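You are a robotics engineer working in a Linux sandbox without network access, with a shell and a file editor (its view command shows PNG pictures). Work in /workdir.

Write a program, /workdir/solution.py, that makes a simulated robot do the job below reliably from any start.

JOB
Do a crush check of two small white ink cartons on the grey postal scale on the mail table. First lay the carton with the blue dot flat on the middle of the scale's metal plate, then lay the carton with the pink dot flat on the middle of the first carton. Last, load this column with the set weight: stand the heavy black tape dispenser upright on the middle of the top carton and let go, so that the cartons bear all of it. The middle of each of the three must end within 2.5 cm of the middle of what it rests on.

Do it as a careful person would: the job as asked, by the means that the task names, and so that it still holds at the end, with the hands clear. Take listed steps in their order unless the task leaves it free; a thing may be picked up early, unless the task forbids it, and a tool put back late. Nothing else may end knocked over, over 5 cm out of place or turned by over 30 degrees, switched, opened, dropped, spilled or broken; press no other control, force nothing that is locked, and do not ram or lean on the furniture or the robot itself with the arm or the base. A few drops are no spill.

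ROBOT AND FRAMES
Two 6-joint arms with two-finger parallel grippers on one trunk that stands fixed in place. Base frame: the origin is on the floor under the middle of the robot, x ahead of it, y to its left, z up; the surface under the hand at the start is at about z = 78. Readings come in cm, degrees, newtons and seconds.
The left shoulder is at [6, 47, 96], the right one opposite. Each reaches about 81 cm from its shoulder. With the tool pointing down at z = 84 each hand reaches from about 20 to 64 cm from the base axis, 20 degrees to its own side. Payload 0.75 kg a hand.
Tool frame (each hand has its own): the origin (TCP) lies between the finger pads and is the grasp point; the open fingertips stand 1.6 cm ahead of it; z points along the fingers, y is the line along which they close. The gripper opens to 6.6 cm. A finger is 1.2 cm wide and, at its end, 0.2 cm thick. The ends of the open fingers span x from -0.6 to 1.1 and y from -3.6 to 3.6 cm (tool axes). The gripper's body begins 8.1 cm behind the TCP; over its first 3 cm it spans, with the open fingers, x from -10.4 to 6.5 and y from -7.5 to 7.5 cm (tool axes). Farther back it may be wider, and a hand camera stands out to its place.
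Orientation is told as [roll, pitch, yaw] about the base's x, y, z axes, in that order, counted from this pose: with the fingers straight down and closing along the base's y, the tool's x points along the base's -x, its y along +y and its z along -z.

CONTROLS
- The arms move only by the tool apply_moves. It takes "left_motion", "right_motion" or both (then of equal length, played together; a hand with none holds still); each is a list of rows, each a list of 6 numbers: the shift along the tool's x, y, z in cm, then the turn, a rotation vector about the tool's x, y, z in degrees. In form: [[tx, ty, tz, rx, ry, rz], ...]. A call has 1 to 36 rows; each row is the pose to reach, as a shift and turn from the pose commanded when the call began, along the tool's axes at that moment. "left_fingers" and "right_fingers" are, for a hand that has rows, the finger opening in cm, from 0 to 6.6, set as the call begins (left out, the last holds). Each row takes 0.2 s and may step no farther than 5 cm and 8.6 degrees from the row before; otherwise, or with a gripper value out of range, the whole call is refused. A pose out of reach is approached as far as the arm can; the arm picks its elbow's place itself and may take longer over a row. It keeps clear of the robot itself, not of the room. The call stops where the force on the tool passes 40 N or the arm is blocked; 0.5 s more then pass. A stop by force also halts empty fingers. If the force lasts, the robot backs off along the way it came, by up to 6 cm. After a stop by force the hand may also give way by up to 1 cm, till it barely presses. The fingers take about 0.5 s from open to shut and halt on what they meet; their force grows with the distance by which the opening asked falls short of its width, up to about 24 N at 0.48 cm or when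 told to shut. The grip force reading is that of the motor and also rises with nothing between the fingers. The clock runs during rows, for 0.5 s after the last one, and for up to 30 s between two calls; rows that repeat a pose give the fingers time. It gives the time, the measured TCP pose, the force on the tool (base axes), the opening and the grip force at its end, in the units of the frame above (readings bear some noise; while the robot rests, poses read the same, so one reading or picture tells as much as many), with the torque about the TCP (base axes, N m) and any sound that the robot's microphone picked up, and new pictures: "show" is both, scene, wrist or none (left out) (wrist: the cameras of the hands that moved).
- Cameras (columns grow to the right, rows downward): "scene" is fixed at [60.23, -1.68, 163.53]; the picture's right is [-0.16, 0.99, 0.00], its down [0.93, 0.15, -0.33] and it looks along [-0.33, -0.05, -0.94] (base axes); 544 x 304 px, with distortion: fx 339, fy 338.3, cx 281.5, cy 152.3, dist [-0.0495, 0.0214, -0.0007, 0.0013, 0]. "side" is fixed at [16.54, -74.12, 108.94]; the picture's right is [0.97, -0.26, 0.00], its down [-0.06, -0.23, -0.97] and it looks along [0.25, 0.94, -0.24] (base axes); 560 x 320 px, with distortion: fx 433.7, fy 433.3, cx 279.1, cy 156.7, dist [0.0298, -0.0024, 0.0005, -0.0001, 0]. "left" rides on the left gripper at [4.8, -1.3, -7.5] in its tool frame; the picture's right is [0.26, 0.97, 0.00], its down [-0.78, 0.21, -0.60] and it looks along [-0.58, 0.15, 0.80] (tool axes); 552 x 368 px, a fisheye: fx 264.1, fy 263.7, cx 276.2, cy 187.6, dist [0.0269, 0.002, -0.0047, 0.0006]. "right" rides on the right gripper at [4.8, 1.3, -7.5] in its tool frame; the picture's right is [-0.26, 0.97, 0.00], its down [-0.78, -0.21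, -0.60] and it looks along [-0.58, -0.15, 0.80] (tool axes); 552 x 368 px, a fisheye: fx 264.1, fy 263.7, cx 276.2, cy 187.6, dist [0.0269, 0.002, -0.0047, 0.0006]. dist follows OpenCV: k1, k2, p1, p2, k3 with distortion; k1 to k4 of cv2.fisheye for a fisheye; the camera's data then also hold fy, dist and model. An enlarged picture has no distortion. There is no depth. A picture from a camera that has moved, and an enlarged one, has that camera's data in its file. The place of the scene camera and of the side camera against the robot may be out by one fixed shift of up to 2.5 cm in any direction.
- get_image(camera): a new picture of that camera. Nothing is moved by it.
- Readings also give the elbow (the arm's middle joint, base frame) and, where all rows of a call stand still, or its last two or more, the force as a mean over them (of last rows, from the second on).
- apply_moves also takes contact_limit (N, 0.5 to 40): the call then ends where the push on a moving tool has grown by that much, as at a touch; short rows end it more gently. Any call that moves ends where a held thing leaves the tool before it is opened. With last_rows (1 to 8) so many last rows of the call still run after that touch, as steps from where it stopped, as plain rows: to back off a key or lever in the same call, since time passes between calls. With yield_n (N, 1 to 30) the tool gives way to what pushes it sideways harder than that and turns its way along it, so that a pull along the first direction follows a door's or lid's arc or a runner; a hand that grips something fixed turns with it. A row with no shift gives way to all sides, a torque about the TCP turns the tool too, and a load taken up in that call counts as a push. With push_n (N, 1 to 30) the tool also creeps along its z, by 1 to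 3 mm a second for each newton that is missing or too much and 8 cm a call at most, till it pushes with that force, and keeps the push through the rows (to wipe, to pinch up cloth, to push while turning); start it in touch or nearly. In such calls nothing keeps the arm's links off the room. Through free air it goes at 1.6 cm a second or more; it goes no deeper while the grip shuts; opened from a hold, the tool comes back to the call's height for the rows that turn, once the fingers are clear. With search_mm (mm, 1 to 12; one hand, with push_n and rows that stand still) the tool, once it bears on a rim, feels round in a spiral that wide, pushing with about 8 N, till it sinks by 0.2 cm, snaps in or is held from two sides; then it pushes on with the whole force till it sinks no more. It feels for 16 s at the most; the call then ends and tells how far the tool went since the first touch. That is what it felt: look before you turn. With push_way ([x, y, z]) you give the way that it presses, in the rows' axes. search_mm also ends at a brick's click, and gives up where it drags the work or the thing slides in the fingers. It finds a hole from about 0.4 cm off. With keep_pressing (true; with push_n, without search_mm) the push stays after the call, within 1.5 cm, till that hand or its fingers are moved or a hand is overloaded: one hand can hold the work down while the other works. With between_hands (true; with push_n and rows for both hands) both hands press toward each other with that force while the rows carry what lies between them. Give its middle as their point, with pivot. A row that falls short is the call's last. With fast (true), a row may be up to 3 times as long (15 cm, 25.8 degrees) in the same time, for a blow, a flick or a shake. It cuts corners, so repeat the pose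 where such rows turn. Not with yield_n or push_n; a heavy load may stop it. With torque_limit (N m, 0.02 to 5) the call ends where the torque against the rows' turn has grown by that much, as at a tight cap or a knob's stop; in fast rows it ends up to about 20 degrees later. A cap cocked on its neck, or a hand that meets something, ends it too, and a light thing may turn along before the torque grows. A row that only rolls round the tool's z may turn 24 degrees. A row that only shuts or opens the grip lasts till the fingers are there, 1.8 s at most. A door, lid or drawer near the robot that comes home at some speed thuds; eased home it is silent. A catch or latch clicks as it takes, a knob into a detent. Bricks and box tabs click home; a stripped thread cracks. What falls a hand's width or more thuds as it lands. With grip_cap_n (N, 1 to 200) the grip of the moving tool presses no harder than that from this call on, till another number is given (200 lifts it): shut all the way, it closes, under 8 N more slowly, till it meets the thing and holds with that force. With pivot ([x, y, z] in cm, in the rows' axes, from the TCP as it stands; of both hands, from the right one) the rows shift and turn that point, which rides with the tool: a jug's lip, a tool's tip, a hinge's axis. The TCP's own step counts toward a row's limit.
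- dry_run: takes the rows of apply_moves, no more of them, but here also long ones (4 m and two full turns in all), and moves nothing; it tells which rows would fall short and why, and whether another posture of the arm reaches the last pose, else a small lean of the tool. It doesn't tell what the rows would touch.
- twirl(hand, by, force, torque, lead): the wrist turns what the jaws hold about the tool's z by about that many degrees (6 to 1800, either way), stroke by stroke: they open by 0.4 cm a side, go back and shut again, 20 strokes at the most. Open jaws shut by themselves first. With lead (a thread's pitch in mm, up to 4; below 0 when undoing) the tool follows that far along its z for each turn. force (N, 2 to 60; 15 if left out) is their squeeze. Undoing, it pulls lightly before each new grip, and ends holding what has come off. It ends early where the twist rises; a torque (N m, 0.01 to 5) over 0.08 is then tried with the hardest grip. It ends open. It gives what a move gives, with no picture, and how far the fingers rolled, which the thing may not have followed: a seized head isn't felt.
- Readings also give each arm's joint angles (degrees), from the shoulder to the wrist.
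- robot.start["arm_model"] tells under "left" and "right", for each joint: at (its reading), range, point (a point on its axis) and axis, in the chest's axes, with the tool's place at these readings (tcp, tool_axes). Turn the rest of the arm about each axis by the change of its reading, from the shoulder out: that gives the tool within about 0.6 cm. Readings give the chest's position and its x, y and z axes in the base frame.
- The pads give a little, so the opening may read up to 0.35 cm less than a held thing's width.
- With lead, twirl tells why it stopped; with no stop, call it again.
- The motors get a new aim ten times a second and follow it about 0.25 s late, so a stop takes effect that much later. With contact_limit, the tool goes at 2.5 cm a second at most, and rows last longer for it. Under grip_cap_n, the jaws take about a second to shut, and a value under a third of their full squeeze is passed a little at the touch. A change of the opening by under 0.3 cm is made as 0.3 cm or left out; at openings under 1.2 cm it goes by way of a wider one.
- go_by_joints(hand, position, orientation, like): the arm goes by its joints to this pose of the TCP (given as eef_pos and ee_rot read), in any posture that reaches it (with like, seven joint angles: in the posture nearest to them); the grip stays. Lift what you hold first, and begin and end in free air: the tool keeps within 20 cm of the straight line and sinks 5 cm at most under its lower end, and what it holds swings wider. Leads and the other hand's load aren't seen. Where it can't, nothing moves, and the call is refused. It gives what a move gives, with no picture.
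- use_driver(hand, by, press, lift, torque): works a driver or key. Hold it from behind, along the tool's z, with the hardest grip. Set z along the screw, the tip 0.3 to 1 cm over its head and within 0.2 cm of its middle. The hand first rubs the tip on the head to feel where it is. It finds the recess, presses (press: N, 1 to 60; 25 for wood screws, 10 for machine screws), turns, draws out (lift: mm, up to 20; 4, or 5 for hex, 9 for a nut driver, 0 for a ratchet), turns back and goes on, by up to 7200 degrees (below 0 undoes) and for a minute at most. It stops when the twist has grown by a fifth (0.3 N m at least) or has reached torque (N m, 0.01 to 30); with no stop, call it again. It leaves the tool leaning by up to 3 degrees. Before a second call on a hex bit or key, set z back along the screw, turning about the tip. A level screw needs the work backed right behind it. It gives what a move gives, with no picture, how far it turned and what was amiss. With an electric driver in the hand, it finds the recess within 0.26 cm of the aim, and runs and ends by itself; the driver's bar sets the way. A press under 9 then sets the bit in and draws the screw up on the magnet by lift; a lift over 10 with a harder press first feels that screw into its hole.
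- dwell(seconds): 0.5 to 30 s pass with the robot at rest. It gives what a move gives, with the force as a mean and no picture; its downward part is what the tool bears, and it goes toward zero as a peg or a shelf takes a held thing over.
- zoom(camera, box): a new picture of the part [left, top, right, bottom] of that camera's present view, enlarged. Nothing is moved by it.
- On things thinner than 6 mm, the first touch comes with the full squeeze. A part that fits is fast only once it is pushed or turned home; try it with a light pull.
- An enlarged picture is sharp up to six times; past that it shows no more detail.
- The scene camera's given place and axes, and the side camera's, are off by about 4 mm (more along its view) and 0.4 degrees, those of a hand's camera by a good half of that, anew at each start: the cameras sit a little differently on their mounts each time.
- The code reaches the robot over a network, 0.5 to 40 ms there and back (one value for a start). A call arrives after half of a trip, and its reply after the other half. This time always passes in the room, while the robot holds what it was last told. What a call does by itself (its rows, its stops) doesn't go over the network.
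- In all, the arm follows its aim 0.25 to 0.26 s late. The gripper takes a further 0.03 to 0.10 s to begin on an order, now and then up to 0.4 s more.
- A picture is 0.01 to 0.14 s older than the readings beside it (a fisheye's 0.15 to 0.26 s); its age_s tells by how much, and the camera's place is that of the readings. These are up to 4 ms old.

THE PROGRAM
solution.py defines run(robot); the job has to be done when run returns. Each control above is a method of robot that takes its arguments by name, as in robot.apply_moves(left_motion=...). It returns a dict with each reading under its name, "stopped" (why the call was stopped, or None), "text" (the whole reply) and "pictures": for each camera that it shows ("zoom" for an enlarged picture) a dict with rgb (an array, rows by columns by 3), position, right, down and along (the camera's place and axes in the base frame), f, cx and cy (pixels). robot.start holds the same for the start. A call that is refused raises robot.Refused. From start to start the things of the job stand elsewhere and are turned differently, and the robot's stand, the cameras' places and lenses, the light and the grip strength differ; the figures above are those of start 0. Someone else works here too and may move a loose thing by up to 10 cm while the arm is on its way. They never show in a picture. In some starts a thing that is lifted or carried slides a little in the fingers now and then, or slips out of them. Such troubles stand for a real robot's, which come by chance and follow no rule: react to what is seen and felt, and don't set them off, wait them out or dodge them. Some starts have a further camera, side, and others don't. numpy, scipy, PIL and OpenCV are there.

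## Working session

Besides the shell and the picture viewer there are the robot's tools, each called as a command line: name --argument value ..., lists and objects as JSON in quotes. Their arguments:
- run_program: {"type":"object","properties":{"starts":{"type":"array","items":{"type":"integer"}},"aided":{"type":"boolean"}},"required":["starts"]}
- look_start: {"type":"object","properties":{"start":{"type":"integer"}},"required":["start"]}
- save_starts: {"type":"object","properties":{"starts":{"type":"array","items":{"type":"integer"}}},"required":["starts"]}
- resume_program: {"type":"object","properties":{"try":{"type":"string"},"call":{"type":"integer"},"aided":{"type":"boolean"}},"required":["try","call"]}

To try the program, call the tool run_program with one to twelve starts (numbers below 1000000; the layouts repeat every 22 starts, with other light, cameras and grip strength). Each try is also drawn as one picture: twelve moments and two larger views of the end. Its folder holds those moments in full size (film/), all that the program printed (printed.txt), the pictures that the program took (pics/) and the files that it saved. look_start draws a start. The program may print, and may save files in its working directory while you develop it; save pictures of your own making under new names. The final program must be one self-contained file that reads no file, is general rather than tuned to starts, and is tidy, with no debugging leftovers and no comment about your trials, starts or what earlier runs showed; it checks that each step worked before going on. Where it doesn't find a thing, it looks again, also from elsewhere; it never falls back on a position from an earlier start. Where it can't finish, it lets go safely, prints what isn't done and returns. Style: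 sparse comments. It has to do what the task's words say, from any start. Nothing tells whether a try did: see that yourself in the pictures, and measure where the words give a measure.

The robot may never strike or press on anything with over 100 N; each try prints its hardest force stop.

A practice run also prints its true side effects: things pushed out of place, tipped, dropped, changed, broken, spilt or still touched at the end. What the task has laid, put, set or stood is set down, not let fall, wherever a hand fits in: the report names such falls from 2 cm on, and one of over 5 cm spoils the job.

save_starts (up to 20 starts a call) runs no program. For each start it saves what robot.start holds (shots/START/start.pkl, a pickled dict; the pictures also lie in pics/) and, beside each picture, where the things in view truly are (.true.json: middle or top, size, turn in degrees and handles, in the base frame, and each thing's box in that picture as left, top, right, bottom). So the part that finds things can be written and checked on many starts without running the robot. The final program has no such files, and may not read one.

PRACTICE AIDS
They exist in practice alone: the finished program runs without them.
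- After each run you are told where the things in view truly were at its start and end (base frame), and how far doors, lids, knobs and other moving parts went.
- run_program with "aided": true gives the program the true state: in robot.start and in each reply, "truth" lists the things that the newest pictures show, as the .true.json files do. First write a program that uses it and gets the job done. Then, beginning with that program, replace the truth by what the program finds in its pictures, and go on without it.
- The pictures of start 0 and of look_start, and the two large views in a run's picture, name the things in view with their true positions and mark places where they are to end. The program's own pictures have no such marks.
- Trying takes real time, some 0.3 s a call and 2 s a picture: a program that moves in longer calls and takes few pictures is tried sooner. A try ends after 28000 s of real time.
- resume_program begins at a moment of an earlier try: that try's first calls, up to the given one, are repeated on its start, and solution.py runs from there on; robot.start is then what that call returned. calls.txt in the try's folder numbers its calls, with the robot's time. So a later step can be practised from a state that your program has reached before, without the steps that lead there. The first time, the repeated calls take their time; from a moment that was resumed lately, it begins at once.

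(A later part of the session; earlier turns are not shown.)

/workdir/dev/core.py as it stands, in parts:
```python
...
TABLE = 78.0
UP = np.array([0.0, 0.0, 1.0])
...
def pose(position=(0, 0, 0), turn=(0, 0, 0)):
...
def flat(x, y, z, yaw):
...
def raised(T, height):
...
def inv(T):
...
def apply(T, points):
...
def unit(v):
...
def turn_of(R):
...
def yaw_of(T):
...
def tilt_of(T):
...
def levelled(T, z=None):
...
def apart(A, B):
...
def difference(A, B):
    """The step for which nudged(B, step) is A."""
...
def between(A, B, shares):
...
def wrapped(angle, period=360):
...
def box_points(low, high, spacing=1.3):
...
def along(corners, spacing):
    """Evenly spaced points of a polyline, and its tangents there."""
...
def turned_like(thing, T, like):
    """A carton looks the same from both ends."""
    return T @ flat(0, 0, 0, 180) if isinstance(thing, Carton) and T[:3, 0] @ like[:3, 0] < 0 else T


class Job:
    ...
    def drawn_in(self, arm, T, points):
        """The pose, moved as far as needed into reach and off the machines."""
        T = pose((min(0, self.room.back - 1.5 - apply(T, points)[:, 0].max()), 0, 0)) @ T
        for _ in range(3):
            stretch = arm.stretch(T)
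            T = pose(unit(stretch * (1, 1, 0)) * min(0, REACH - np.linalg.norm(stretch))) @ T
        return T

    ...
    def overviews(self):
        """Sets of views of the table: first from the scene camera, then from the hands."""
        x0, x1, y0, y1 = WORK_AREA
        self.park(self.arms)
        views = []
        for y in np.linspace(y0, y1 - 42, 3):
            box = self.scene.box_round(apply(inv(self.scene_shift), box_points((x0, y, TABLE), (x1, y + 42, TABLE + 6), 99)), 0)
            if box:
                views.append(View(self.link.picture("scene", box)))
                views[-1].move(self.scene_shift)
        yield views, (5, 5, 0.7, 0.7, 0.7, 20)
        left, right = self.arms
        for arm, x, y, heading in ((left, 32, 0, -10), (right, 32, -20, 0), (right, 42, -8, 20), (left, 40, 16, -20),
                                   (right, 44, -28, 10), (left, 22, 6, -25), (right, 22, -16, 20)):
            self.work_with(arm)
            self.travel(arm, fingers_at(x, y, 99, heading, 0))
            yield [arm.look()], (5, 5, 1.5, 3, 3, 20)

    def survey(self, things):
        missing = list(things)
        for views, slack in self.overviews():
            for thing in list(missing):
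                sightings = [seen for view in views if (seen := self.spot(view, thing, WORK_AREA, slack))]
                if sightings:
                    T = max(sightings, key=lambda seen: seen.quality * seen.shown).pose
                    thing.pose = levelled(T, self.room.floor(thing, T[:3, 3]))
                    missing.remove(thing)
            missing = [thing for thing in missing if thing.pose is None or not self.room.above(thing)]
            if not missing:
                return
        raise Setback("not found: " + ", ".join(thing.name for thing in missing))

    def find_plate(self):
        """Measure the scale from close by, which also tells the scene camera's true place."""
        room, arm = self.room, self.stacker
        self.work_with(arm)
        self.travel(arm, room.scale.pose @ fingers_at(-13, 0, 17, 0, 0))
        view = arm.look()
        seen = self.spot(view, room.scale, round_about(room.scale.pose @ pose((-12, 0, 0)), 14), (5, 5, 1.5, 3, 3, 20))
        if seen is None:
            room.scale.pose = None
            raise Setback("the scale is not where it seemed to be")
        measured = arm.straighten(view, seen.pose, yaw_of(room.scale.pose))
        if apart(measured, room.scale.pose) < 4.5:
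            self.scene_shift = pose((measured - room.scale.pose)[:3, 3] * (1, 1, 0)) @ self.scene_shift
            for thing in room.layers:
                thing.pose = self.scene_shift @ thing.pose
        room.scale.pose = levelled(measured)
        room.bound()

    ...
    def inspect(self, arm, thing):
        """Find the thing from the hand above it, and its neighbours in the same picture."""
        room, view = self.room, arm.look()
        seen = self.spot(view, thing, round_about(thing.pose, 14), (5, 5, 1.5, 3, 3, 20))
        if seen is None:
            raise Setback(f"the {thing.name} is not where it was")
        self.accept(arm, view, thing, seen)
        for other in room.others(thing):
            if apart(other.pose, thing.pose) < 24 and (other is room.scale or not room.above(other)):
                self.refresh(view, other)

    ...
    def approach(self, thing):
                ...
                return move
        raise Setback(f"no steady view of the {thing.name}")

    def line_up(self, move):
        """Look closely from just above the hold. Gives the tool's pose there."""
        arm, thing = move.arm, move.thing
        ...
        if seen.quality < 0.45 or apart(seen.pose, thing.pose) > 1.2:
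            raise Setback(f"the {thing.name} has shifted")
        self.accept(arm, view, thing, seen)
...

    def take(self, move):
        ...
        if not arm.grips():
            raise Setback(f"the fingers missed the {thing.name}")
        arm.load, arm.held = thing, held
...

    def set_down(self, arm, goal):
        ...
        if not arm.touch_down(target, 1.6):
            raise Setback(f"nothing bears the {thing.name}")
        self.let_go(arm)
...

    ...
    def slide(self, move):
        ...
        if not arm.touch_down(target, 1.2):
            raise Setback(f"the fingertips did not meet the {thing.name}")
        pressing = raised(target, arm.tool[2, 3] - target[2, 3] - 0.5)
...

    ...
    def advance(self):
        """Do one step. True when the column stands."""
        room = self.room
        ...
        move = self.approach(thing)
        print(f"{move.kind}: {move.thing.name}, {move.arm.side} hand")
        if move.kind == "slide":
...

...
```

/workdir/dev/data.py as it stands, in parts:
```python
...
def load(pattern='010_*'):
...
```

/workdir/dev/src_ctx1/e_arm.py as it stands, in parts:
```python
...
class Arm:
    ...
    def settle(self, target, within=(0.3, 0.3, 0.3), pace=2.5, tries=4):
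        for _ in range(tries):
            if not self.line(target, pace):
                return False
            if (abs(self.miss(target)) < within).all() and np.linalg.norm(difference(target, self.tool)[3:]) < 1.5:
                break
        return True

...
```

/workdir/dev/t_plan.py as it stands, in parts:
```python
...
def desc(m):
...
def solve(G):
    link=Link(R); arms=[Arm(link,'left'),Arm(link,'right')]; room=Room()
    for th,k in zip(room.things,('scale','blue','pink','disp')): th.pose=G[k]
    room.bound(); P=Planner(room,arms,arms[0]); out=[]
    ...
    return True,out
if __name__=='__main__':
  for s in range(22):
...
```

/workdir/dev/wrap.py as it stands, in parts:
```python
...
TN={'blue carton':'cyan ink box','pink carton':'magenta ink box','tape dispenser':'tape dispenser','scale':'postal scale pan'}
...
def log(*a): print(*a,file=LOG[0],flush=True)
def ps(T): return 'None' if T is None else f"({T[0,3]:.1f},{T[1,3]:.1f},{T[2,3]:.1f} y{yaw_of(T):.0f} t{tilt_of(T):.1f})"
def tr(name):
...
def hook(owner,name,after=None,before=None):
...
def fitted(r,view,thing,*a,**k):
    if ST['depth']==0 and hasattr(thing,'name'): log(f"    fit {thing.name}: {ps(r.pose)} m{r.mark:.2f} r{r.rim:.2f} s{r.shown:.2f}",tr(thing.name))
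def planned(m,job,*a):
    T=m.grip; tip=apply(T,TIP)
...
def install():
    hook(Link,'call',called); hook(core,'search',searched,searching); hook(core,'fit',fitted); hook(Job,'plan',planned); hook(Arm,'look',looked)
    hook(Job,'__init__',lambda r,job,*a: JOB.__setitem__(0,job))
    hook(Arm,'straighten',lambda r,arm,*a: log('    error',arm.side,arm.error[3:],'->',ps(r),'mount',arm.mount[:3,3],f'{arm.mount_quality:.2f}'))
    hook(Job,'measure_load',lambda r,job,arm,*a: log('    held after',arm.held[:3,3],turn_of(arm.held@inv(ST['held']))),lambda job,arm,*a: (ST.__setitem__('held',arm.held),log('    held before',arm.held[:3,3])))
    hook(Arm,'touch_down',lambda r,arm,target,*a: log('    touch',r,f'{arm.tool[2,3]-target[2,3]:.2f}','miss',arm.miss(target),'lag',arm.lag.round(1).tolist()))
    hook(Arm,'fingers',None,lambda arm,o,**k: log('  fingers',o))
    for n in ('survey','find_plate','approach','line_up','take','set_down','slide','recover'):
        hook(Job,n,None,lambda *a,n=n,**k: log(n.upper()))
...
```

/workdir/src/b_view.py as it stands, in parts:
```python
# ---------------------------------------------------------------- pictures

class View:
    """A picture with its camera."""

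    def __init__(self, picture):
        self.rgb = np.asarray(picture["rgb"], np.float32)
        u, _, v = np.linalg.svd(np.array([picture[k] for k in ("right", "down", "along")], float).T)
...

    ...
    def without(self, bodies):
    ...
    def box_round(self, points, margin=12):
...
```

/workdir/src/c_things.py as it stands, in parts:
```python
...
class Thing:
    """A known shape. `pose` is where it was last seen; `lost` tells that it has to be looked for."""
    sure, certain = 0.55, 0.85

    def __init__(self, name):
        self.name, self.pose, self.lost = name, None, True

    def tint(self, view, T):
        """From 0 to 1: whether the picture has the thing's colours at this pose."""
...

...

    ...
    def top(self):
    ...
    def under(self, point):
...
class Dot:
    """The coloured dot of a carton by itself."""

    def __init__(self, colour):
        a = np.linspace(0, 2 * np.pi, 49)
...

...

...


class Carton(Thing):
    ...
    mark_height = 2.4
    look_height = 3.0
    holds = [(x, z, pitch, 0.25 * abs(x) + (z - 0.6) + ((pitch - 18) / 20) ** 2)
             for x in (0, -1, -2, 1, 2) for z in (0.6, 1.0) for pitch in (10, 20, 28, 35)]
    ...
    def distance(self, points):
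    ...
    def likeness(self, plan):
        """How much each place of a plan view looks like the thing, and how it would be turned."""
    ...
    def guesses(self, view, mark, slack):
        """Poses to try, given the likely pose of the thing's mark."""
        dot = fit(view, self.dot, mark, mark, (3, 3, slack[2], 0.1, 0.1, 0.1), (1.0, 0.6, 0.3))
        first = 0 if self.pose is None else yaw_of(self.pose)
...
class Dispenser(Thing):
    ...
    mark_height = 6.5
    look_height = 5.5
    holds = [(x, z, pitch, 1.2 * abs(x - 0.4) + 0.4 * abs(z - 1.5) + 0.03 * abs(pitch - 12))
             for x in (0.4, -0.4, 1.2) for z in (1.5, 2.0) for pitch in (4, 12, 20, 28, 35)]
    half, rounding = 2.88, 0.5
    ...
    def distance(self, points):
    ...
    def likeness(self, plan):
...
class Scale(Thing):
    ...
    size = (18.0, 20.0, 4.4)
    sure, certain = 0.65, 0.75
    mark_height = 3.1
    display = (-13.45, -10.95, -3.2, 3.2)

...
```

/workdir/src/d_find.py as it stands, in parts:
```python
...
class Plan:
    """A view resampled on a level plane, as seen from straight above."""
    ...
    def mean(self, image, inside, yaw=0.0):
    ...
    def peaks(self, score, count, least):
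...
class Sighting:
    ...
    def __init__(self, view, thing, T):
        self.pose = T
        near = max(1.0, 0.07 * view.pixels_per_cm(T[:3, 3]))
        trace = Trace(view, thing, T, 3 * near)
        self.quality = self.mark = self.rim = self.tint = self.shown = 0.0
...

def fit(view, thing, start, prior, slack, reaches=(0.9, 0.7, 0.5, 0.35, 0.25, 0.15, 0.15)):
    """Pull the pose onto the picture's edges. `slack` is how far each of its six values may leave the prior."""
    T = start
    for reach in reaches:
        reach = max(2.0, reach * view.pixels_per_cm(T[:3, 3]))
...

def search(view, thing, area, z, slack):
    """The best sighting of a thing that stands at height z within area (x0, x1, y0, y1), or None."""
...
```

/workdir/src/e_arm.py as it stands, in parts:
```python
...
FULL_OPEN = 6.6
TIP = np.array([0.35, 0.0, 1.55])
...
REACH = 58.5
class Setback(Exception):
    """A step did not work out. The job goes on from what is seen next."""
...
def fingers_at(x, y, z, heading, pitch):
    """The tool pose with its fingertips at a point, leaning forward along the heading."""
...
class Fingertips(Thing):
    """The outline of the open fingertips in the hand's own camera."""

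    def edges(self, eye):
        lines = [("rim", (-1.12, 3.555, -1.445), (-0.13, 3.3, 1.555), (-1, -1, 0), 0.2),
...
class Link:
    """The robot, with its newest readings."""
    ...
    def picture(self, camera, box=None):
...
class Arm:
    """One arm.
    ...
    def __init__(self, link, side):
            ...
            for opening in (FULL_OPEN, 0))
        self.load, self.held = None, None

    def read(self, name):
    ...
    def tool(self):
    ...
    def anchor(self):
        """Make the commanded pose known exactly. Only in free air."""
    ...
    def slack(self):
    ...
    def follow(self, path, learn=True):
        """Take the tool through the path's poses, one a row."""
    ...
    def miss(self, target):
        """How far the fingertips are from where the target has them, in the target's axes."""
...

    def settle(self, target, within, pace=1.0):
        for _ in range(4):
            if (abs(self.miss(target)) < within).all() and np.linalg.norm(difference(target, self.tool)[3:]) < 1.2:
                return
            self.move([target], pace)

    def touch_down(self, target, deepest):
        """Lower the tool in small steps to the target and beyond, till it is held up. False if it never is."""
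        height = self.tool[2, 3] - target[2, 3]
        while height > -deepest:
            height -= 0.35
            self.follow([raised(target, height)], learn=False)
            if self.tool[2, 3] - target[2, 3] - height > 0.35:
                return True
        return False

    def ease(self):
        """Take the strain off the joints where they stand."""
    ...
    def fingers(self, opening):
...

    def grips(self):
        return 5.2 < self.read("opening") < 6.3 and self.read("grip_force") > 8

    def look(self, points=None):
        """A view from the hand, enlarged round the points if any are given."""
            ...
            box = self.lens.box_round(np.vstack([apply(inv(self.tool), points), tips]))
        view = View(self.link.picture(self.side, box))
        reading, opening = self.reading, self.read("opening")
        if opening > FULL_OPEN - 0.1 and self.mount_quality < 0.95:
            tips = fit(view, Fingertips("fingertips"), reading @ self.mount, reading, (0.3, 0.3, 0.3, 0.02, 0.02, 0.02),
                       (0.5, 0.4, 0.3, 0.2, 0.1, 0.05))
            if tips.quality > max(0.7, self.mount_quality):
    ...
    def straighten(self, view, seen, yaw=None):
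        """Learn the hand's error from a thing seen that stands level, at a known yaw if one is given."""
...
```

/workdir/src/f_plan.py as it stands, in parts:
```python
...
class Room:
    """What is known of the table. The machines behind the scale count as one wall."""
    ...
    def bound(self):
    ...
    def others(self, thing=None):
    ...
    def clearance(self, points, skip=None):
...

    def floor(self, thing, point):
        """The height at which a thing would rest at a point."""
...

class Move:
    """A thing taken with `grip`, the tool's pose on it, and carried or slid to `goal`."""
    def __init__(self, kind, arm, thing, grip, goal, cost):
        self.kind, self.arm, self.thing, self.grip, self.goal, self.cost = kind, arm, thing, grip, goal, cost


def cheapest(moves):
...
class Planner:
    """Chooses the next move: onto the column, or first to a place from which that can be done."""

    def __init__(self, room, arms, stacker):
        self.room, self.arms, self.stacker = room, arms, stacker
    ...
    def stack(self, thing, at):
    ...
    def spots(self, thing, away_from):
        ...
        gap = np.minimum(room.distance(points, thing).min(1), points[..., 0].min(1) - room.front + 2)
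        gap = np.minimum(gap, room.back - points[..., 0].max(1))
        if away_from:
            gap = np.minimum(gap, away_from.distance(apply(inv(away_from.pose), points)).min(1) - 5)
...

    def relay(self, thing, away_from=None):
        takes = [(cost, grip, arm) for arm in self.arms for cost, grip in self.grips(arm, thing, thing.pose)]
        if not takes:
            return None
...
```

```bash
cd /workdir; python - <<'E'
p='src/c_things.py'; s=open(p).read()
s=s.replace('''    sure, certain = 0.55, 0.85

    def __init__(self, name):
        self.name, self.pose, self.lost = name, None, True
''','''    sure, certain = 0.55, 0.85
    reaches = (0.9, 0.7, 0.5, 0.35, 0.25, 0.15, 0.15)

    def __init__(self, name):
        self.name, self.pose, self.lost, self.fell = name, None, True, False
''')
s=s.replace('''    """The coloured dot of a carton by itself."""
''','''    """The coloured dot of a carton by itself."""
    reaches = (1.0, 0.6, 0.3)
''').replace("(3, 3, slack[2], 0.1, 0.1, 0.1), (1.0, 0.6, 0.3))","(3, 3, slack[2], 0.1, 0.1, 0.1))")
s=s.replace("    sure, certain = 0.65, 0.75\n","    sure, certain = 0.65, 0.75\n    reaches = (2.2, 1.8, 1.5, 1.2) + Thing.reaches\n")
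s=s.replace("    look_height = 3.0\n","    lip, look_height, droop = 2.4, 3.0, 0.0\n").replace("    look_height = 5.5\n","    lip, look_height, droop = 4.3, 5.5, 1.2\n")
s=s.replace('''1.2 * abs(x - 0.4) + 0.4 * abs(z - 1.5) + 0.03 * abs(pitch - 12))
             for x in (0.4, -0.4, 1.2) for z in (1.5, 2.0) for pitch in (4, 12, 20, 28, 35)]''','''1.2 * abs(x - 0.4) + 0.8 * (z - 0.7) + 0.03 * abs(pitch - 12))
             for x in (0.4, -0.4, 1.2) for z in (0.7, 1.3, 2.0) for pitch in (4, 12, 20, 28, 35)]''')
open(p,'w').write(s)

p='src/d_find.py'; s=open(p).read()
s=s.replace("def fit(view, thing, start, prior, slack, reaches=(0.9, 0.7, 0.5, 0.35, 0.25, 0.15, 0.15)):","def fit(view, thing, start, prior, slack):").replace("    for reach in reaches:","    for reach in thing.reaches:")
a=s.index('def search')
s=s[:a]+'''def best_fit(view, thing, guesses, slack, least_shown=0.0, z=None):
    """The best of the fits from several guesses, or None. With z, the thing is expected level at that height."""
    best = None
    for guess in guesses:
        seen = fit(view, thing, guess, guess if z is None else levelled(guess, z), slack)
        if seen.shown > least_shown and (best is None or seen.quality > best.quality + 0.03):
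            best = seen
            if best.quality > thing.certain:
                break
    return best


def near(T):
    return [pose(shift) @ T for shift in np.vstack([np.zeros(3), 0.5 * np.eye(3), -0.5 * np.eye(3)])]


def search(view, thing, area, z, slack):
    """The best sighting of a thing that stands at height z within area (x0, x1, y0, y1), or None."""
    plan = Plan(view, z + thing.mark_height, area)
    score, yaws = thing.likeness(plan)
    guesses = (guess for i, j in plan.peaks(score, 3, max(0.012, 0.3 * (score * plan.seen).max()))
               for guess in thing.guesses(view, flat(plan.xs[i], plan.ys[j], z, yaws[i, j]), slack))
    seen = best_fit(view, thing, guesses, slack, 0.45, z)
    if seen and 0.3 < seen.quality < thing.certain:
        return best_fit(view, thing, near(seen.pose), slack, 0.45, z)
    return seen


'''
s=s.replace("        near = max(1.0,","        close = max(1.0,").replace("3 * near)","3 * close)").replace("< near)","< close)")
open(p,'w').write(s)

p='src/e_arm.py'; s=open(p).read()
s=s.replace('''in the hand's own camera."""
''','''in the hand's own camera."""
    reaches = (0.5, 0.4, 0.3, 0.2, 0.1, 0.05)
''').replace('''(0.3, 0.3, 0.3, 0.02, 0.02, 0.02),
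                       (0.5, 0.4, 0.3, 0.2, 0.1, 0.05))''','''(0.3, 0.3, 0.3, 0.02, 0.02, 0.02))''')
s=s.replace('''        for _ in range(4):
            if (abs(self.miss(target)) < within).all() and np.linalg.norm(difference(target, self.tool)[3:]) < 1.2:
                return
            self.move([target], pace)
''','''        for _ in range(tries):
            if (abs(self.miss(target)) < within).all() and np.linalg.norm(difference(target, self.tool)[3:]) < 1.5:
                return
            self.move([target], 0.7)
''').replace("def settle(self, target, within, pace=1.0):","def settle(self, target, within, tries=4):")
s=s.replace('''        height = self.tool[2, 3] - target[2, 3]
        while height > -deepest:
            height -= 0.35
            self.follow([raised(target, height)], learn=False)
            if self.tool[2, 3] - target[2, 3] - height > 0.35:
                return True
        return False
''','''        height, free = self.tool[2, 3] - target[2, 3], []
        while height > -deepest:
            height -= 0.4
            self.follow([raised(target, height)], learn=False)
            behind, force = self.tool[2, 3] - target[2, 3] - height, self.read("ft_force")[2]
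            if behind > 0.8 or (behind > 0.3 and free and force > max(free) + 2.5):
                return True
            if behind < 0.2:
                free.append(force)
        return False
''')
s=s.replace('''    def look(self''','''    def pinches(self):
        return self.read("opening") > 0.8 and self.read("grip_force") > 8

    def look(self''')
s=s.replace("        self.load, self.held = None, None\n","        self.load, self.held = None, None\n")
open(p,'w').write(s)

p='src/f_plan.py'; s=open(p).read()
a=s.index('    def floor('); b=s.index('class Move')
s=s[:a]+'''    def bearers(self, thing):
        """The things on which this one may have come to rest."""
        return [other for other in self.others(thing) if not (other.lost or isinstance(other, Dispenser))]

    def floor(self, thing, point):
        return max([TABLE] + [other.top()[2, 3] for other in self.bearers(thing) if other.under(point)])

    def above(self, thing):
        """What lies on a thing, topmost first."""
        def covers(other):
            points = apply(inv(thing.pose) @ other.pose, other.hull(1.5))
            return points[:, 2].mean() > thing.size[2] and (abs(points[:, :2]) < np.divide(thing.size[:2], 2)).all(1).any()

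        return sorted(filter(covers, self.others(thing)), key=lambda other: -other.pose[2, 3])

    def correct(self, thing, T, but=None):
        """Give a thing a better pose; what lies on it goes along."""
        for other in self.above(thing):
            if other is not but:
                other.pose = T @ inv(thing.pose) @ other.pose
        thing.pose = T

    def seated(self, thing):
        """Whether a thing stands as it should, and all under it too."""
        if thing is self.scale:
            return True
        support = self.support(thing)
        return (self.seated(support) and not (thing.lost or thing.fell) and tilt_of(thing.pose) < 7
                and apart(thing.pose, support.pose) < (2.3 if self.above(thing) else 1.7)
                and abs(thing.pose[2, 3] - support.top()[2, 3]) < 1.2)

    def loose(self):
        return [thing for thing in self.layers if not self.seated(thing)]


'''+s[b:]
s=s.replace('''        self.kind, self.arm, self.thing, self.grip, self.goal, self.cost = kind, arm, thing, grip, goal, cost
''','''        self.kind, self.arm, self.thing, self.grip, self.goal, self.cost = kind, arm, thing, grip, goal, cost
        self.tries = 0
''')
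a=s.index('    def __init__(self, room, arms, stacker)'); b=s.index('    def grips(')
s=s[:a]+'''    def __init__(self, room, arms, stacker, failed):
        self.room, self.arms, self.stacker, self.failed = room, arms, stacker, failed

    def next_move(self):
        room = self.room
        thing, *rest = room.loose()
        middle = room.support(thing).top()[:3, 3]
        for other in sorted(rest, key=lambda other: -other.pose[2, 3]):
            if other in room.above(thing) or other.distance(apply(inv(other.pose), [middle]))[0] < thing.size[0] / 2 + 3:
                return self.relay(other, away_from=thing)
        move = self.stack(thing, thing.pose) if self.stacker in self.arms else None
        if move is None or move.cost > 2.5:
            move = cheapest([move, self.relay(thing)])
        if move is None or move.cost > 4:
            move = cheapest([move, self.slide(thing)])
        for other in sorted(rest, key=lambda other: apart(other.pose, thing.pose)):
            move = move or self.relay(other, away_from=thing)
        return move

    def cost(self, arm, thing, T, hand):
        spare = arm.spare(T)
        gap = self.room.clearance(apply(T, hand), thing) - 0.6 if spare > 0 else 0
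        if gap <= 0:
            return np.inf
        failures = sum(apart(T, F) < 1 and np.linalg.norm(difference(T, F)[3:]) < 6 for F in self.failed)
        return 0.3 * max(0, 2.5 - spare) + 1.5 * max(0, 0.8 - gap) + failures

'''+s[b:]
s=s.replace('''        gap = np.minimum(gap, room.back - points[..., 0].max(1))
''','''        gap = np.min([gap, room.back - points[..., 0].max(1), points[..., 1].min(1) - middle + 38], 0)
''')
s=s.replace('''    def relay(self, thing, away_from=None):
        takes = [(cost, grip, arm) for arm in self.arms for cost, grip in self.grips(arm, thing, thing.pose)]
        if not takes:''','''    def relay(self, thing, away_from=None, takes=None):
        """Put a thing on a free place: one from which it can be stacked, or at need any away from another thing."""
        takes = takes or [(cost, grip, arm) for arm in self.arms for cost, grip in self.grips(arm, thing, thing.pose)]
        if not takes:''')
open(p,'w').write(s)
E
cat > src/g_job.py <<'E'
# ---------------------------------------------------------------- the job

WORK_AREA = (24, 70, -48, 38)
FROM_SCENE = (5, 5, 0.7, 0.7, 0.7, 20)
FROM_HAND = (5, 5, 1.5, 3, 3, 20)


def round_about(T, size):
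    x, y = T[:2, 3]
    return x - size, x + size, y - size, y + size


def turned_like(thing, T, like):
    """A carton looks the same from both ends."""
    return T @ flat(0, 0, 0, 180) if isinstance(thing, Carton) and T[:3, 0] @ like[:3, 0] < 0 else T


class Job:
    def __init__(self, robot):
        self.link, self.room = Link(robot), Room()
        self.arms = [Arm(self.link, side) for side in ("left", "right")]
        self.scene, self.scene_shift = View(robot.start["pictures"]["scene"]), np.eye(4)
        self.stacker, self.move, self.failed = None, None, []

    # -- getting about

    def drawn_in(self, arm, T, points):
        """The pose, moved as far as needed into reach and off the machines."""
        T = pose((min(0, self.room.back - 1.5 - apply(T, points)[:, 0].max()), 0, 0)) @ T
        for _ in range(3):
            stretch = arm.stretch(T)
            T = pose(unit(stretch * (1, 1, 0)) * min(0, REACH - np.linalg.norm(stretch))) @ T
        return T

    def crossing(self, arm, target):
        """Both ends of the lowest clear level way from above the tool to above the target."""
        points = arm.open_hand
        if arm.load:
            hull = arm.load.hull(2)
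            points = np.vstack([points, apply(arm.held, hull), apply(arm.held, hull - UP * arm.load.droop)])
        for level in np.arange(max(arm.tool[2, 3], target[2, 3]), 115, 0.5):
            start, end = (self.drawn_in(arm, raised(T, level - T[2, 3]), points) for T in (arm.tool, target))
            swept = np.vstack([apply(T, points) for T in between(start, end, np.linspace(0, 1, 3 + int(apart(start, end) / 2)))])
            if min(self.room.distance(swept, arm.load).min(), swept[:, 2].min() - TABLE) > 2.2:
                return [start, end]
        raise Setback(f"no clear way for the {arm.side} hand")

    def travel(self, arm, target):
        way = self.crossing(arm, target)
        if arm.load:
            arm.move(way, 2.0)
            if not arm.grips():
                raise Setback(f"the {arm.load.name} has slipped")
        else:
            arm.move(way + [self.drawn_in(arm, target, arm.open_hand)], 3.5)

    def hover(self, arm, hold, thing):
        """Go above and behind a hold, where the hand's camera has the whole thing in view."""
        height = thing.look_height + 5
        back = unit(hold[:3, 0] * (1, 1, 0)) * (1.5 + height * np.hypot(*hold[:2, 2]) / abs(hold[2, 2]))
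        T = pose(back + UP * height) @ hold
        while self.room.distance(apply(T, arm.open_hand)).min() < 2:
            T = raised(T, 1)
        self.work_with(arm)
        self.travel(arm, T)

    def park(self, arms):
        for arm in arms:
            rest = fingers_at(25, 45 * np.sign(arm.shoulder[1]), 103, 0, 0)
            if apart(arm.tool, rest) > 5:
                arm.anchor()
                high = self.drawn_in(arm, raised(arm.tool, max(0, 101 - arm.tool[2, 3])), arm.open_hand)
                arm.move([high, rest], 4)

    def work_with(self, arm):
        self.park([other for other in self.arms if other is not arm])
        arm.anchor()

    # -- looking

    def spot(self, view, thing, area):
        """A sure sighting of the thing within the area, on the table or on another thing; or None."""
        places = [(area, TABLE)]
        if view.near and thing is not self.room.scale:
            places += [(round_about(other.pose, other.size[0] / 2 + 3), other.top()[2, 3]) for other in self.room.bearers(thing)]
        best = None
        for place, z in sorted(places, key=lambda place: 0 if thing.pose is None else abs(place[1] - thing.pose[2, 3])):
            seen = search(view, thing, place, z, FROM_HAND if view.near else FROM_SCENE)
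            if seen and seen.quality > (best.quality if best else thing.sure):
                best = seen
                if best.quality > thing.sure + 0.15:
                    break
        return best

    def overviews(self):
        """Sets of views of the table: first from the scene camera, then from the hands."""
        x0, x1, y0, y1 = WORK_AREA
        self.park(self.arms)
        views = []
        for y in np.linspace(y0, y1 - 42, 3):
            box = self.scene.box_round(apply(inv(self.scene_shift), box_points((x0, y, TABLE), (x1, y + 42, TABLE + 6), 99)), 0)
            if box:
                views.append(View(self.link.picture("scene", box)))
                views[-1].move(self.scene_shift)
        yield views
        left, right = self.arms
        for arm, x, y, heading in ((left, 32, 0, -10), (left, 40, 16, -20), (right, 32, -20, 0), (right, 42, -8, 20),
                                   (right, 44, -28, 10), (right, 22, -16, 20), (left, 22, 6, -25), (left, 28, 24, -10)):
            self.work_with(arm)
            self.travel(arm, fingers_at(x, y, 99, heading, 0))
            yield [arm.look()]

    def resting(self, view, thing, T):
        """Where a thing seen from afar must be on its line of sight to rest on something."""
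        if thing is self.room.scale:
            return levelled(T, TABLE)
        sight = T[:3, 3] - view.position
        for z in sorted([TABLE] + [other.top()[2, 3] for other in self.room.bearers(thing)], reverse=True):
            point = view.position + sight * (z - view.position[2]) / sight[2]
            if abs(self.room.floor(thing, point) - z) < 0.5:
                return flat(*point, yaw_of(T))
        return levelled(T, TABLE)

    def survey(self, needed):
        """Look for all lost things till the needed ones are found."""
        for views in self.overviews():
            for thing in self.room.things:
                sightings = [(seen, view) for view in views if thing.lost and (seen := self.spot(view, thing, WORK_AREA))]
                if sightings:
                    seen, view = max(sightings, key=lambda pair: pair[0].quality * pair[0].shown)
                    thing.pose, thing.lost = self.resting(view, thing, seen.pose), False
            if not any(thing.lost for thing in needed):
                return
        raise Setback("not found: " + ", ".join(thing.name for thing in needed if thing.lost))

    def find_plate(self):
        """Measure the scale from close by, which also tells the scene camera's true place."""
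        room, scale = self.room, self.room.scale
        arm = min(self.arms, key=lambda arm: np.linalg.norm(arm.shoulder - scale.pose[:3, 3]))
        room.bound()
        self.work_with(arm)
        for x, z in ((-13, 17), (-15, 21), (-10, 20)):
            self.travel(arm, scale.pose @ fingers_at(x, 0, z, 0, 0))
            view = arm.look()
            seen = self.spot(view, scale, round_about(scale.pose @ pose((-12, 0, 0)), 12))
            if seen and apart(seen.pose, scale.pose) < 7:
                break
        else:
            scale.lost = True
            raise Setback("the scale is not where it seemed to be")
        measured = levelled(arm.straighten(view, seen.pose, yaw_of(scale.pose)))
        self.scene_shift = pose((measured - scale.pose)[:3, 3] * (1, 1, 0))
        for thing in room.others(scale):
            thing.pose = self.scene_shift @ thing.pose
        scale.pose, self.stacker = measured, arm
        room.bound()

    @staticmethod
    def measured(arm, view, thing, seen):
        """The pose of a thing seen from close by. It corrects the hand's error at the same time."""
        T = turned_like(thing, seen.pose, thing.pose)
        unmoved = apart(T, thing.pose) < 2.5 and abs(wrapped(yaw_of(T) - yaw_of(thing.pose))) < 9
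        T = arm.straighten(view, T, yaw_of(thing.pose) if unmoved else None)
        return T if tilt_of(T) > 7 else levelled(T)

    def inspect(self, arm, thing):
        """Find the thing from the hand above it, and its neighbours in the same picture."""
        room, view = self.room, arm.look()
        seen = self.spot(view, thing, round_about(thing.pose, 14))
        if seen is None:
            thing.lost = True
            raise Setback(f"the {thing.name} is not where it was")
        thing.pose = self.measured(arm, view, thing, seen)
        scale = room.scale
        bare = view.without(apply(other.pose, other.hull()) for other in room.others(scale))
        seen = fit(bare, scale, scale.pose, scale.pose, (1, 1, 0.3, 0.7, 0.7, 2))
        if seen.shown > 0.3 and seen.rim > 0.75 and apart(seen.pose, scale.pose) < 2.5:
            room.correct(scale, levelled(seen.pose), but=thing)
        for other in room.loose():
            if other is not thing and not other.lost and apart(other.pose, thing.pose) < 22 and not room.above(other):
                self.refresh(view, other)

    @staticmethod
    def refresh(view, thing):
        seen = fit(view, thing, thing.pose, thing.pose, (1, 1, 0.3, 0.7, 0.7, 2))
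        if seen.shown > 0.6 and seen.quality < thing.sure:
            seen = search(view, thing, round_about(thing.pose, 12), thing.pose[2, 3], (5, 5, 0.5, 1, 1, 20))
        if seen and seen.shown > 0.3 and seen.quality > thing.sure + 0.1:
            thing.pose = levelled(turned_like(thing, seen.pose, thing.pose))

    @staticmethod
    def measure_load(arm, view):
        """Find where the held thing now sits in the fingers. False if the picture doesn't tell."""
        thing = arm.load
        guesses = [raised(arm.tool @ pose(turn=(0, turn, 0)) @ arm.held, -slid)
                   for turn in (0, 12, -12, 25, -25) for slid in np.arange(0, thing.lip - 0.5, 0.7)]
        seen = best_fit(view, thing, guesses, (1, 1, 1, 6, 6, 2))
        if seen is None or seen.quality < thing.sure:
            return False
        arm.held = inv(arm.tool) @ seen.pose
        return True

    def check_support(self, arm, thing):
        """Look past the held thing at the carton that is to bear it."""
        room, support, view = self.room, self.room.support(thing), arm.look()
        self.measure_load(arm, view)
        view = view.without([apply(arm.tool @ arm.held, thing.hull())])
        seen = best_fit(view, support, near(support.pose), (2, 2, 1, 3, 3, 5), 0.3)
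        if seen is None or seen.quality < support.sure:
            seen = search(view, support, round_about(support.pose, 12), support.pose[2, 3], FROM_HAND)
        if seen is None or seen.quality < support.sure:
            return
        T = self.measured(arm, view, support, seen)
        if apart(T, support.pose) < 1.5:
            room.correct(room.scale, pose((T - support.pose)[:3, 3]) @ room.scale.pose, but=thing)
        support.pose = T
        if not room.seated(support):
            raise Setback(f"the {support.name} has shifted")

    # -- handling

    def planner(self, arms):
        return Planner(self.room, arms, self.stacker, self.failed)

    def plan(self, arm=None):
        """The next move, by the arm that is already there unless the other does it much better."""
        move = self.planner(self.arms).next_move()
        if move is None:
            for thing in self.room.loose():
                thing.lost = not self.room.above(thing)
            raise Setback(f"no way to take the {self.room.loose()[0].name}")
        if arm not in (None, move.arm):
            own = self.planner([arm]).next_move()
            if own and own.cost < move.cost + 2.5:
                return own
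        return move

    def approach(self):
        """Bring a hand over the next thing, and settle the move by what is seen from there."""
        move = self.plan()
        for _ in range(4):
            arm, thing = move.arm, move.thing
            hold = thing.pose @ move.grip
            self.hover(arm, hold, thing)
            self.inspect(arm, thing)
            if not self.room.loose():
                return None
            move = self.plan(arm)
            if move.arm is arm and move.thing is thing and apart(thing.pose @ move.grip, hold) < 5:
                return move
        raise Setback(f"no steady view of the {thing.name}")

    def look_closely(self, arm, thing):
        view = arm.look(apply(thing.pose, thing.hull()))
        seen = best_fit(view, thing, near(thing.pose), (2, 2, 1, 2, 2, 4))
        if seen is None or seen.quality < thing.sure - 0.1 or apart(seen.pose, thing.pose) > 1.2:
            raise Setback(f"the {thing.name} has shifted")
        thing.pose = self.measured(arm, view, thing, seen)

    def line_up(self, move):
        """Look closely from just above the hold. Gives the tool's pose there."""
        arm, thing = move.arm, move.thing
        above = raised(thing.pose @ move.grip, thing.look_height)
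        arm.move(self.crossing(arm, raised(above, 2)) + [above], 1.5)
        arm.settle(above, (0.5, 0.3, 0.5))
        self.look_closely(arm, thing)
        return thing.pose @ move.grip

    def take(self, move):
        arm, thing, target = move.arm, move.thing, self.line_up(move)
        lip = thing.lip - apply(move.grip, TIP)[2]
        arm.settle(raised(target, lip + 0.8), (0.4, 0.12, 0.4))
        for height in np.arange(lip - 0.9, -1, -1.4).clip(0):
            arm.move([raised(target, height)], 0.6, learn=height > 0)
            if arm.tool[2, 3] - target[2, 3] - height > 0.65:
                self.failed.append(target)
                raise Setback(f"the fingers are held up at the {thing.name}")
        arm.settle(target, (0.4, 0.25, 0.25), 2)
        self.look_closely(arm, thing)
        held = inv(arm.tool) @ thing.pose
        arm.fingers(0)
        if not arm.grips():
            self.failed.append(target)
            raise Setback(f"the fingers missed the {thing.name}")
        arm.load, arm.held, self.move = thing, held, move
        arm.move([raised(arm.tool, 2)], 0.7)

    def set_down(self, move):
        arm, thing, room = move.arm, move.thing, self.room
        support = room.support(thing) if move.kind == "stack" else None
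        if isinstance(support, Carton):
            over = raised(move.goal @ inv(arm.held), 2)
            self.travel(arm, pose(-over[:3, 1] * np.sign(arm.shoulder[1]) * (11 + 2 * thing.droop)) @ over)
            self.check_support(arm, thing)
        goal = flat(*support.top()[:3, 3], yaw_of(move.goal)) if support else move.goal
        self.travel(arm, raised(goal @ inv(arm.held), 2))
        view = arm.look()
        clear = 1.2 if self.measure_load(arm, view) else thing.lip - 0.6
        if support is room.scale:
            seen = fit(view.without([apply(arm.tool @ arm.held, thing.hull())]), support, support.pose, support.pose, (1, 1, 0.5, 2, 2, 2))
            if seen.rim > 0.8 and seen.shown > 0.1:
                arm.straighten(view, seen.pose, yaw_of(support.pose))
        target = goal @ inv(arm.held)
        arm.move([raised(target, max(clear, arm.tool[2, 3] - target[2, 3])), raised(target, clear)], 0.7)
        arm.settle(raised(target, clear), (0.3, 0.3, 9), 3)
        if not arm.touch_down(target, 2.0):
            move.tries += 2
            if isinstance(support, Carton):
                support.lost = True
            raise Setback(f"nothing bears the {thing.name}")
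        self.let_go(arm)
        if support:
            self.hover(arm, target, thing)
            self.inspect(arm, thing)

    def let_go(self, arm):
        thing, rests = arm.load, levelled(arm.tool @ arm.held)
        arm.ease()
        arm.fingers(FULL_OPEN)
        thing.pose, thing.fell, arm.load = levelled(rests, self.room.floor(thing, rests[:3, 3])), False, None
        arm.move([raised(arm.tool, thing.look_height)], 0.7)

    def slide(self, move):
        arm, thing, target = move.arm, move.thing, self.line_up(move)
        arm.fingers(0)
        arm.move([raised(target, 1.0)], 0.7)
        if not arm.touch_down(target, 1.8):
            raise Setback(f"the fingertips did not meet the {thing.name}")
        pressing = raised(target, arm.tool[2, 3] - target[2, 3] - 0.5)
        shift = pose((move.goal - thing.pose)[:3, 3] * (1, 1, 0))
        arm.move([shift @ pressing], 0.7, learn=False)
        thing.pose = shift @ thing.pose
        arm.move([raised(arm.tool, 3)], 1)
        arm.fingers(FULL_OPEN)

    def put_aside(self, arm):
        thing = arm.load
        thing.pose = levelled(arm.tool @ arm.held)
        self.move = self.planner([arm]).relay(thing, self.room.support(thing), [(0, inv(arm.held), arm)])
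        if self.move is None:
            self.lower_and_let_go(arm)
        else:
            self.set_down(self.move)

    def lower_and_let_go(self, arm):
        thing = arm.load
        arm.touch_down(raised(arm.tool, TABLE - (arm.tool @ arm.held)[2, 3]), 2.0)
        self.let_go(arm)
        thing.lost = True

    # -- the whole

    def advance(self):
        """Do one step. True when the column stands."""
        room, move = self.room, self.move
        if move and move.arm.load:
            move.tries += 1
            if move.tries < 3 and (move.kind != "stack" or room.seated(room.support(move.thing))):
                self.set_down(move)
            else:
                self.put_aside(move.arm)
        if self.stacker is None:
            self.survey([room.scale])
            self.find_plate()
        if any(thing.lost for thing in room.layers):
            self.survey(room.layers)
        move = self.approach() if room.loose() else None
        if move is None:
            return True
        print(f"{move.kind}: {move.thing.name}, {move.arm.side} hand")
        if move.kind == "slide":
            self.slide(move)
        else:
            self.take(move)
            self.set_down(move)
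        return False

    def recover(self):
        """Get the hands into free air, knowing what they hold."""
        for arm in self.arms:
            thing = arm.load
            if thing and not arm.grips():
                if arm.pinches():
                    self.lower_and_let_go(arm)
                else:
                    thing.pose, thing.lost, thing.fell, arm.load = levelled(arm.tool @ arm.held, TABLE), True, True, None
            if arm.load is None and arm.pinches():
                arm.fingers(FULL_OPEN)
            if arm.tool[2, 3] < 99:
                arm.move([self.drawn_in(arm, raised(arm.tool, 2 if arm.load else 6), arm.open_hand)], 1.0)
                arm.anchor()
            if arm.load is None and arm.read("opening") < FULL_OPEN - 0.1:
                arm.fingers(FULL_OPEN)

    def work(self):
        trouble, setbacks = False, 0
        for _ in range(40):
            try:
                if trouble:
                    self.recover()
                trouble = False
                if self.advance():
                    return
            except Setback as setback:
                print(setback)
                trouble, setbacks = True, setbacks + 1
                if setbacks > 14:
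                    return

    def finish(self):
        """Empty the hands, take them clear and tell how far the job got."""
        steps = [self.recover] if self.room.loose() else []
        for arm in self.arms:
            steps += [lambda arm=arm: arm.load and self.put_aside(arm), lambda arm=arm: arm.load and self.lower_and_let_go(arm),
                      lambda arm=arm: arm.load or self.park([arm])]
        for step in steps:
            try:
                step()
            except Setback as setback:
                print(setback)
        loose = self.room.loose()
        print("not done: " + ", ".join(f"the {thing.name} is not in place" for thing in loose) if loose else "done")


def run(robot):
    job = Job(robot)
    try:
        job.work()
    finally:
        job.finish()
E
python - <<'E'
p='/workdir/src/b_view.py'; s=open(p).read()
s=s.replace('''    def __init__(self, picture):
''','''    def __init__(self, picture, near=False):
        self.near = near
''').replace('''"""A picture with its camera."""''','''"""A picture with its camera; `near` for that of a hand."""''')
open(p,'w').write(s)
p='/workdir/src/e_arm.py'; s=open(p).read()
s=s.replace("view = View(self.link.picture(self.side, box))","view = View(self.link.picture(self.side, box), near=True)")
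open(p,'w').write(s)
p='/workdir/src/f_plan.py'; s=open(p).read()
s=s.replace('''        return (self.seated(support) and not (thing.lost or thing.fell) and tilt_of(thing.pose) < 7''','''        return (not (thing.lost or thing.fell) and self.seated(support) and tilt_of(thing.pose) < 7''').replace("        if thing is self.scale:\n            return True","        if thing is self.scale:\n            return not thing.lost")
open(p,'w').write(s)
p='/workdir/dev/wrap.py'; s=open(p).read()
s=s.replace("hook(core,'fit',fitted);","hook(core,'fit',fitted); hook(core,'best_fit',bestfitted,searching);")
s=s.replace("def planned(",'''def bestfitted(r,view,thing,*a,**k):
    ST['depth']-=1
    if ST['depth']==0: log(f"    best {thing.name}:",'None' if r is None else f"{ps(r.pose)} m{r.mark:.2f} r{r.rim:.2f} t{r.tint:.1f} s{r.shown:.2f}",tr(thing.name))
def planned(''')
s=s.replace("and hasattr(thing,'name'):","and getattr(thing,'name','') in TN:")
s=s.replace("    hook(Job,'measure_load',lambda r,job,arm,*a: log('    held after',arm.held[:3,3],turn_of(arm.held@inv(ST['held']))),lambda job,arm,*a: (ST.__setitem__('held',arm.held),log('    held before',arm.held[:3,3])))",
"    hook(Job,'measure_load',lambda r,arm,*a: log('    load',r,'moved',(arm.held-ST['held'])[:3,3],turn_of(arm.held@inv(ST['held']))),lambda arm,*a: ST.__setitem__('held',arm.held)); Job.measure_load=staticmethod(Job.measure_load)")
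s=s.replace("'slide','recover')","'slide','recover','check_support','put_aside','lower_and_let_go','finish')")
open(p,'w').write(s)
p='/workdir/dev/t_plan.py'; s=open(p).read()
a=s.index("    for th,k in zip"); b=s.index("if __name__")
s=s[:a]+'''    for th,k in zip(room.things,('scale','blue','pink','disp')): th.pose=G[k]; th.lost=False
    room.bound(); P=Planner(room,arms,arms[0],[]); out=[]
    for _ in range(12):
        if not room.loose(): return True,out
        m=P.next_move()
        if m is None: return False,out+[room.loose()[0].name+' STUCK']
        out.append(desc(m)); m.thing.pose=m.goal
    return False,out+['LOOP']
'''+s[b:]
open(p,'w').write(s)
E
cd dev; sh build.sh; python t_plan.py | cut -c1-260; echo "import sys; sys.path.insert(0,'/workdir/dev'); from wrap import run" > ../solution.py
```

```text
0 b:rel r x0.0 z0.6 p10 c4.2 ->(36,-16,105) | b:sta l x2.0 z0.6 p35 c1.2 | p:sta l x0.0 z0.6 p20 c0.0 | t:rel r x0.4 z0.7 p12 c2.4 ->(40,-6,-15) | t:sta l x0.4 z0.7 p28 c0.6 1.7s
1 b:rel r x0.0 z0.6 p20 c1.8 ->(36,-7,90) | b:sta l x0.0 z0.6 p20 c0.0 | p:sta l x-2.0 z0.6 p28 c1.0 | t:rel r x0.4 z0.7 p12 c1.9 ->(40,-1,0) | t:sta l x0.4 z0.7 p20 c0.2 1.6s
2 b:sta l x0.0 z0.6 p28 c0.8 | p:sli r x0.0 z2.4 p45 c3.0 ->(47,-2,0) | p:sta l x0.0 z0.6 p28 c0.8 | t:rel r x0.4 z0.7 p12 c1.8 ->(40,-1,0) | t:sta l x0.4 z0.7 p20 c0.2 1.7s
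3 b:sta l x0.0 z0.6 p20 c0.0 | p:sli r x0.0 z2.4 p45 c2.8 ->(48,-1,0) | p:sta l x0.0 z0.6 p28 c0.7 | t:rel r x0.4 z0.7 p12 c2.2 ->(39,-5,90) | t:sta l x0.4 z0.7 p20 c0.2 1.4s
4 b:sta l x0.0 z0.6 p20 c0.0 | p:sta l x-1.0 z0.6 p28 c1.1 | t:rel r x0.4 z0.7 p28 c2.0 ->(40,0,0) | t:sta l x0.4 z0.7 p12 c0.0 0.9s
5 b:sta l x-2.0 z0.6 p20 c0.5 | p:rel r x0.0 z0.6 p28 c3.3 ->(36,-6,-15) | p:sta l x0.0 z0.6 p20 c0.1 | t:rel r x0.4 z0.7 p12 c2.2 ->(40,-6,-15) | t:sta l x0.4 z0.7 p28 c0.6 1.4s
6 b:rel r x-2.0 z0.6 p20 c4.1 ->(36,-12,-15) | b:sta l x-1.0 z0.6 p35 c1.7 | p:sta l x-2.0 z1.0 p20 c2.4 | t:rel r x0.4 z0.7 p12 c2.2 ->(40,-6,-15) | t:sta l x0.4 z0.7 p28 c0.6 1.3s
7 b:sta l x-2.0 z0.6 p28 c1.9 | p:sta l x0.0 z0.6 p28 c1.0 | t:rel r x0.4 z0.7 p12 c1.7 ->(40,-1,0) | t:sta l x0.4 z0.7 p20 c0.2 0.9s
8 b:rel r x0.0 z0.6 p20 c1.6 ->(36,-6,-15) | b:sta l x0.0 z0.6 p20 c0.1 | p:rel r x-1.0 z0.6 p20 c3.3 ->(36,-6,-15) | p:sta l x0.0 z0.6 p20 c0.1 | t:rel r x0.4 z0.7 p12 c2.1 ->(40,-6,-15) | t:sta l x0.4 z0.7 p28 c0.6 1.9s
9 b:sta l x-2.0 z1.0 p28 c2.3 | p:rel r x-2.0 z0.6 p20 c2.9 ->(40,1,0) | p:sta l x0.0 z0.6 p20 c0.2 | t:rel r x0.4 z0.7 p12 c1.6 ->(40,-1,0) | t:sta l x0.4 z0.7 p20 c0.2 1.4s
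10 b:sta l x0.0 z0.6 p28 c0.3 | p:sli r x0.0 z2.4 p45 c2.6 ->(47,-0,0) | p:sta l x0.0 z0.6 p28 c0.5 | t:rel r x0.4 z0.7 p20 c2.0 ->(40,-1,0) | t:sta l x0.4 z0.7 p20 c0.2 1.5s
11 b:rel r x0.0 z0.6 p20 c1.5 ->(36,-3,0) | b:sta l x0.0 z0.6 p20 c0.0 | p:sli r x-0.0 z2.4 p35 c2.3 ->(41,1,0) | p:sta l x0.0 z0.6 p20 c0.2 | t:rel r x0.4 z0.7 p12 c1.9 ->(40,-1,0) | t:sta l x0.4 z0.7 p20 c0.2 2.4s
12 b:sta l x0.0 z0.6 p20 c0.0 | p:sta l x-1.0 z1.0 p10 c2.7 | t:rel r x0.4 z0.7 p12 c1.7 ->(40,-1,0) | t:sta l x0.4 z0.7 p20 c0.2 1.5s
13 b:sta l x0.0 z0.6 p20 c0.0 | p:sli r x0.0 z2.4 p45 c3.3 ->(54,5,0) | p:sta l x0.0 z0.6 p28 c0.8 | t:rel r x0.4 z0.7 p20 c1.6 ->(40,0,0) | t:sta l x0.4 z0.7 p12 c0.0 1.5s
14 b:sta l x-2.0 z1.0 p28 c2.7 | p:sli r x0.0 z2.4 p45 c4.1 ->(52,-1,0) | p:sta l x-2.0 z0.6 p35 c1.9 | t:rel r x0.4 z0.7 p12 c1.7 ->(40,-1,0) | t:sta l x0.4 z0.7 p20 c0.2 2.1s
15 b:rel r x-1.0 z0.6 p28 c2.1 ->(36,-6,-15) | b:sta l x0.0 z0.6 p20 c0.1 | p:rel r x0.0 z0.6 p20 c1.7 ->(36,-6,-15) | p:sta l x0.0 z0.6 p20 c0.1 | t:rel r x0.4 z0.7 p12 c2.3 ->(40,-6,-15) | t:sta l x0.4 z0.7 p28 c0.6 2.1s
16 b:rel r x0.0 z0.6 p20 c1.6 ->(36,-6,-15) | b:sta l x0.0 z0.6 p20 c0.1 | p:rel r x-1.0 z0.6 p28 c2.4 ->(36,-6,-15) | p:sta l x0.0 z0.6 p20 c0.1 | t:rel r x0.4 z0.7 p12 c2.4 ->(40,-6,-15) | t:sta l x0.4 z0.7 p28 c0.6 2.2s
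17 b:rel r x0.0 z0.6 p20 c1.6 ->(36,-6,-15) | b:sta l x0.0 z0.6 p20 c0.1 | p:rel r x-2.0 z0.6 p28 c2.7 ->(36,-6,-15) | p:sta l x0.0 z0.6 p20 c0.1 | t:rel r x0.4 z0.7 p12 c2.4 ->(40,-6,-15) | t:sta l x0.4 z0.7 p28 c0.6 2.2s
18 b:sta l x0.0 z0.6 p20 c0.0 | p:rel r x-1.0 z0.6 p28 c2.2 ->(40,-1,0) | p:sta l x0.0 z0.6 p20 c0.0 | t:rel r x0.4 z0.7 p12 c1.8 ->(40,-1,0) | t:sta l x0.4 z0.7 p20 c0.2 1.7s
19 b:rel r x0.0 z0.6 p20 c1.6 ->(36,-6,-15) | b:sta l x0.0 z0.6 p20 c0.1 | p:rel r x0.0 z0.6 p28 c2.4 ->(36,-6,-15) | p:sta l x0.0 z0.6 p20 c0.1 | t:rel r x0.4 z0.7 p12 c2.4 ->(40,-6,-15) | t:sta l x0.4 z0.7 p28 c0.6 2.2s
20 b:sta l x0.0 z0.6 p28 c0.7 | p:rel r x0.0 z0.6 p20 c2.5 ->(36,-6,-15) | p:sta l x0.0 z0.6 p20 c0.1 | t:rel r x0.4 z0.7 p12 c2.2 ->(40,-6,-15) | t:sta l x0.4 z0.7 p28 c0.6 1.5s
21 b:sta l x0.0 z0.6 p20 c0.0 | p:sli r x0.0 z2.4 p35 c3.8 ->(49,0,0) | p:sta l x0.0 z0.6 p28 c1.2 | t:rel r x0.4 z0.7 p12 c1.6 ->(40,-1,0) | t:sta l x0.4 z0.7 p20 c0.2 1.6s
```

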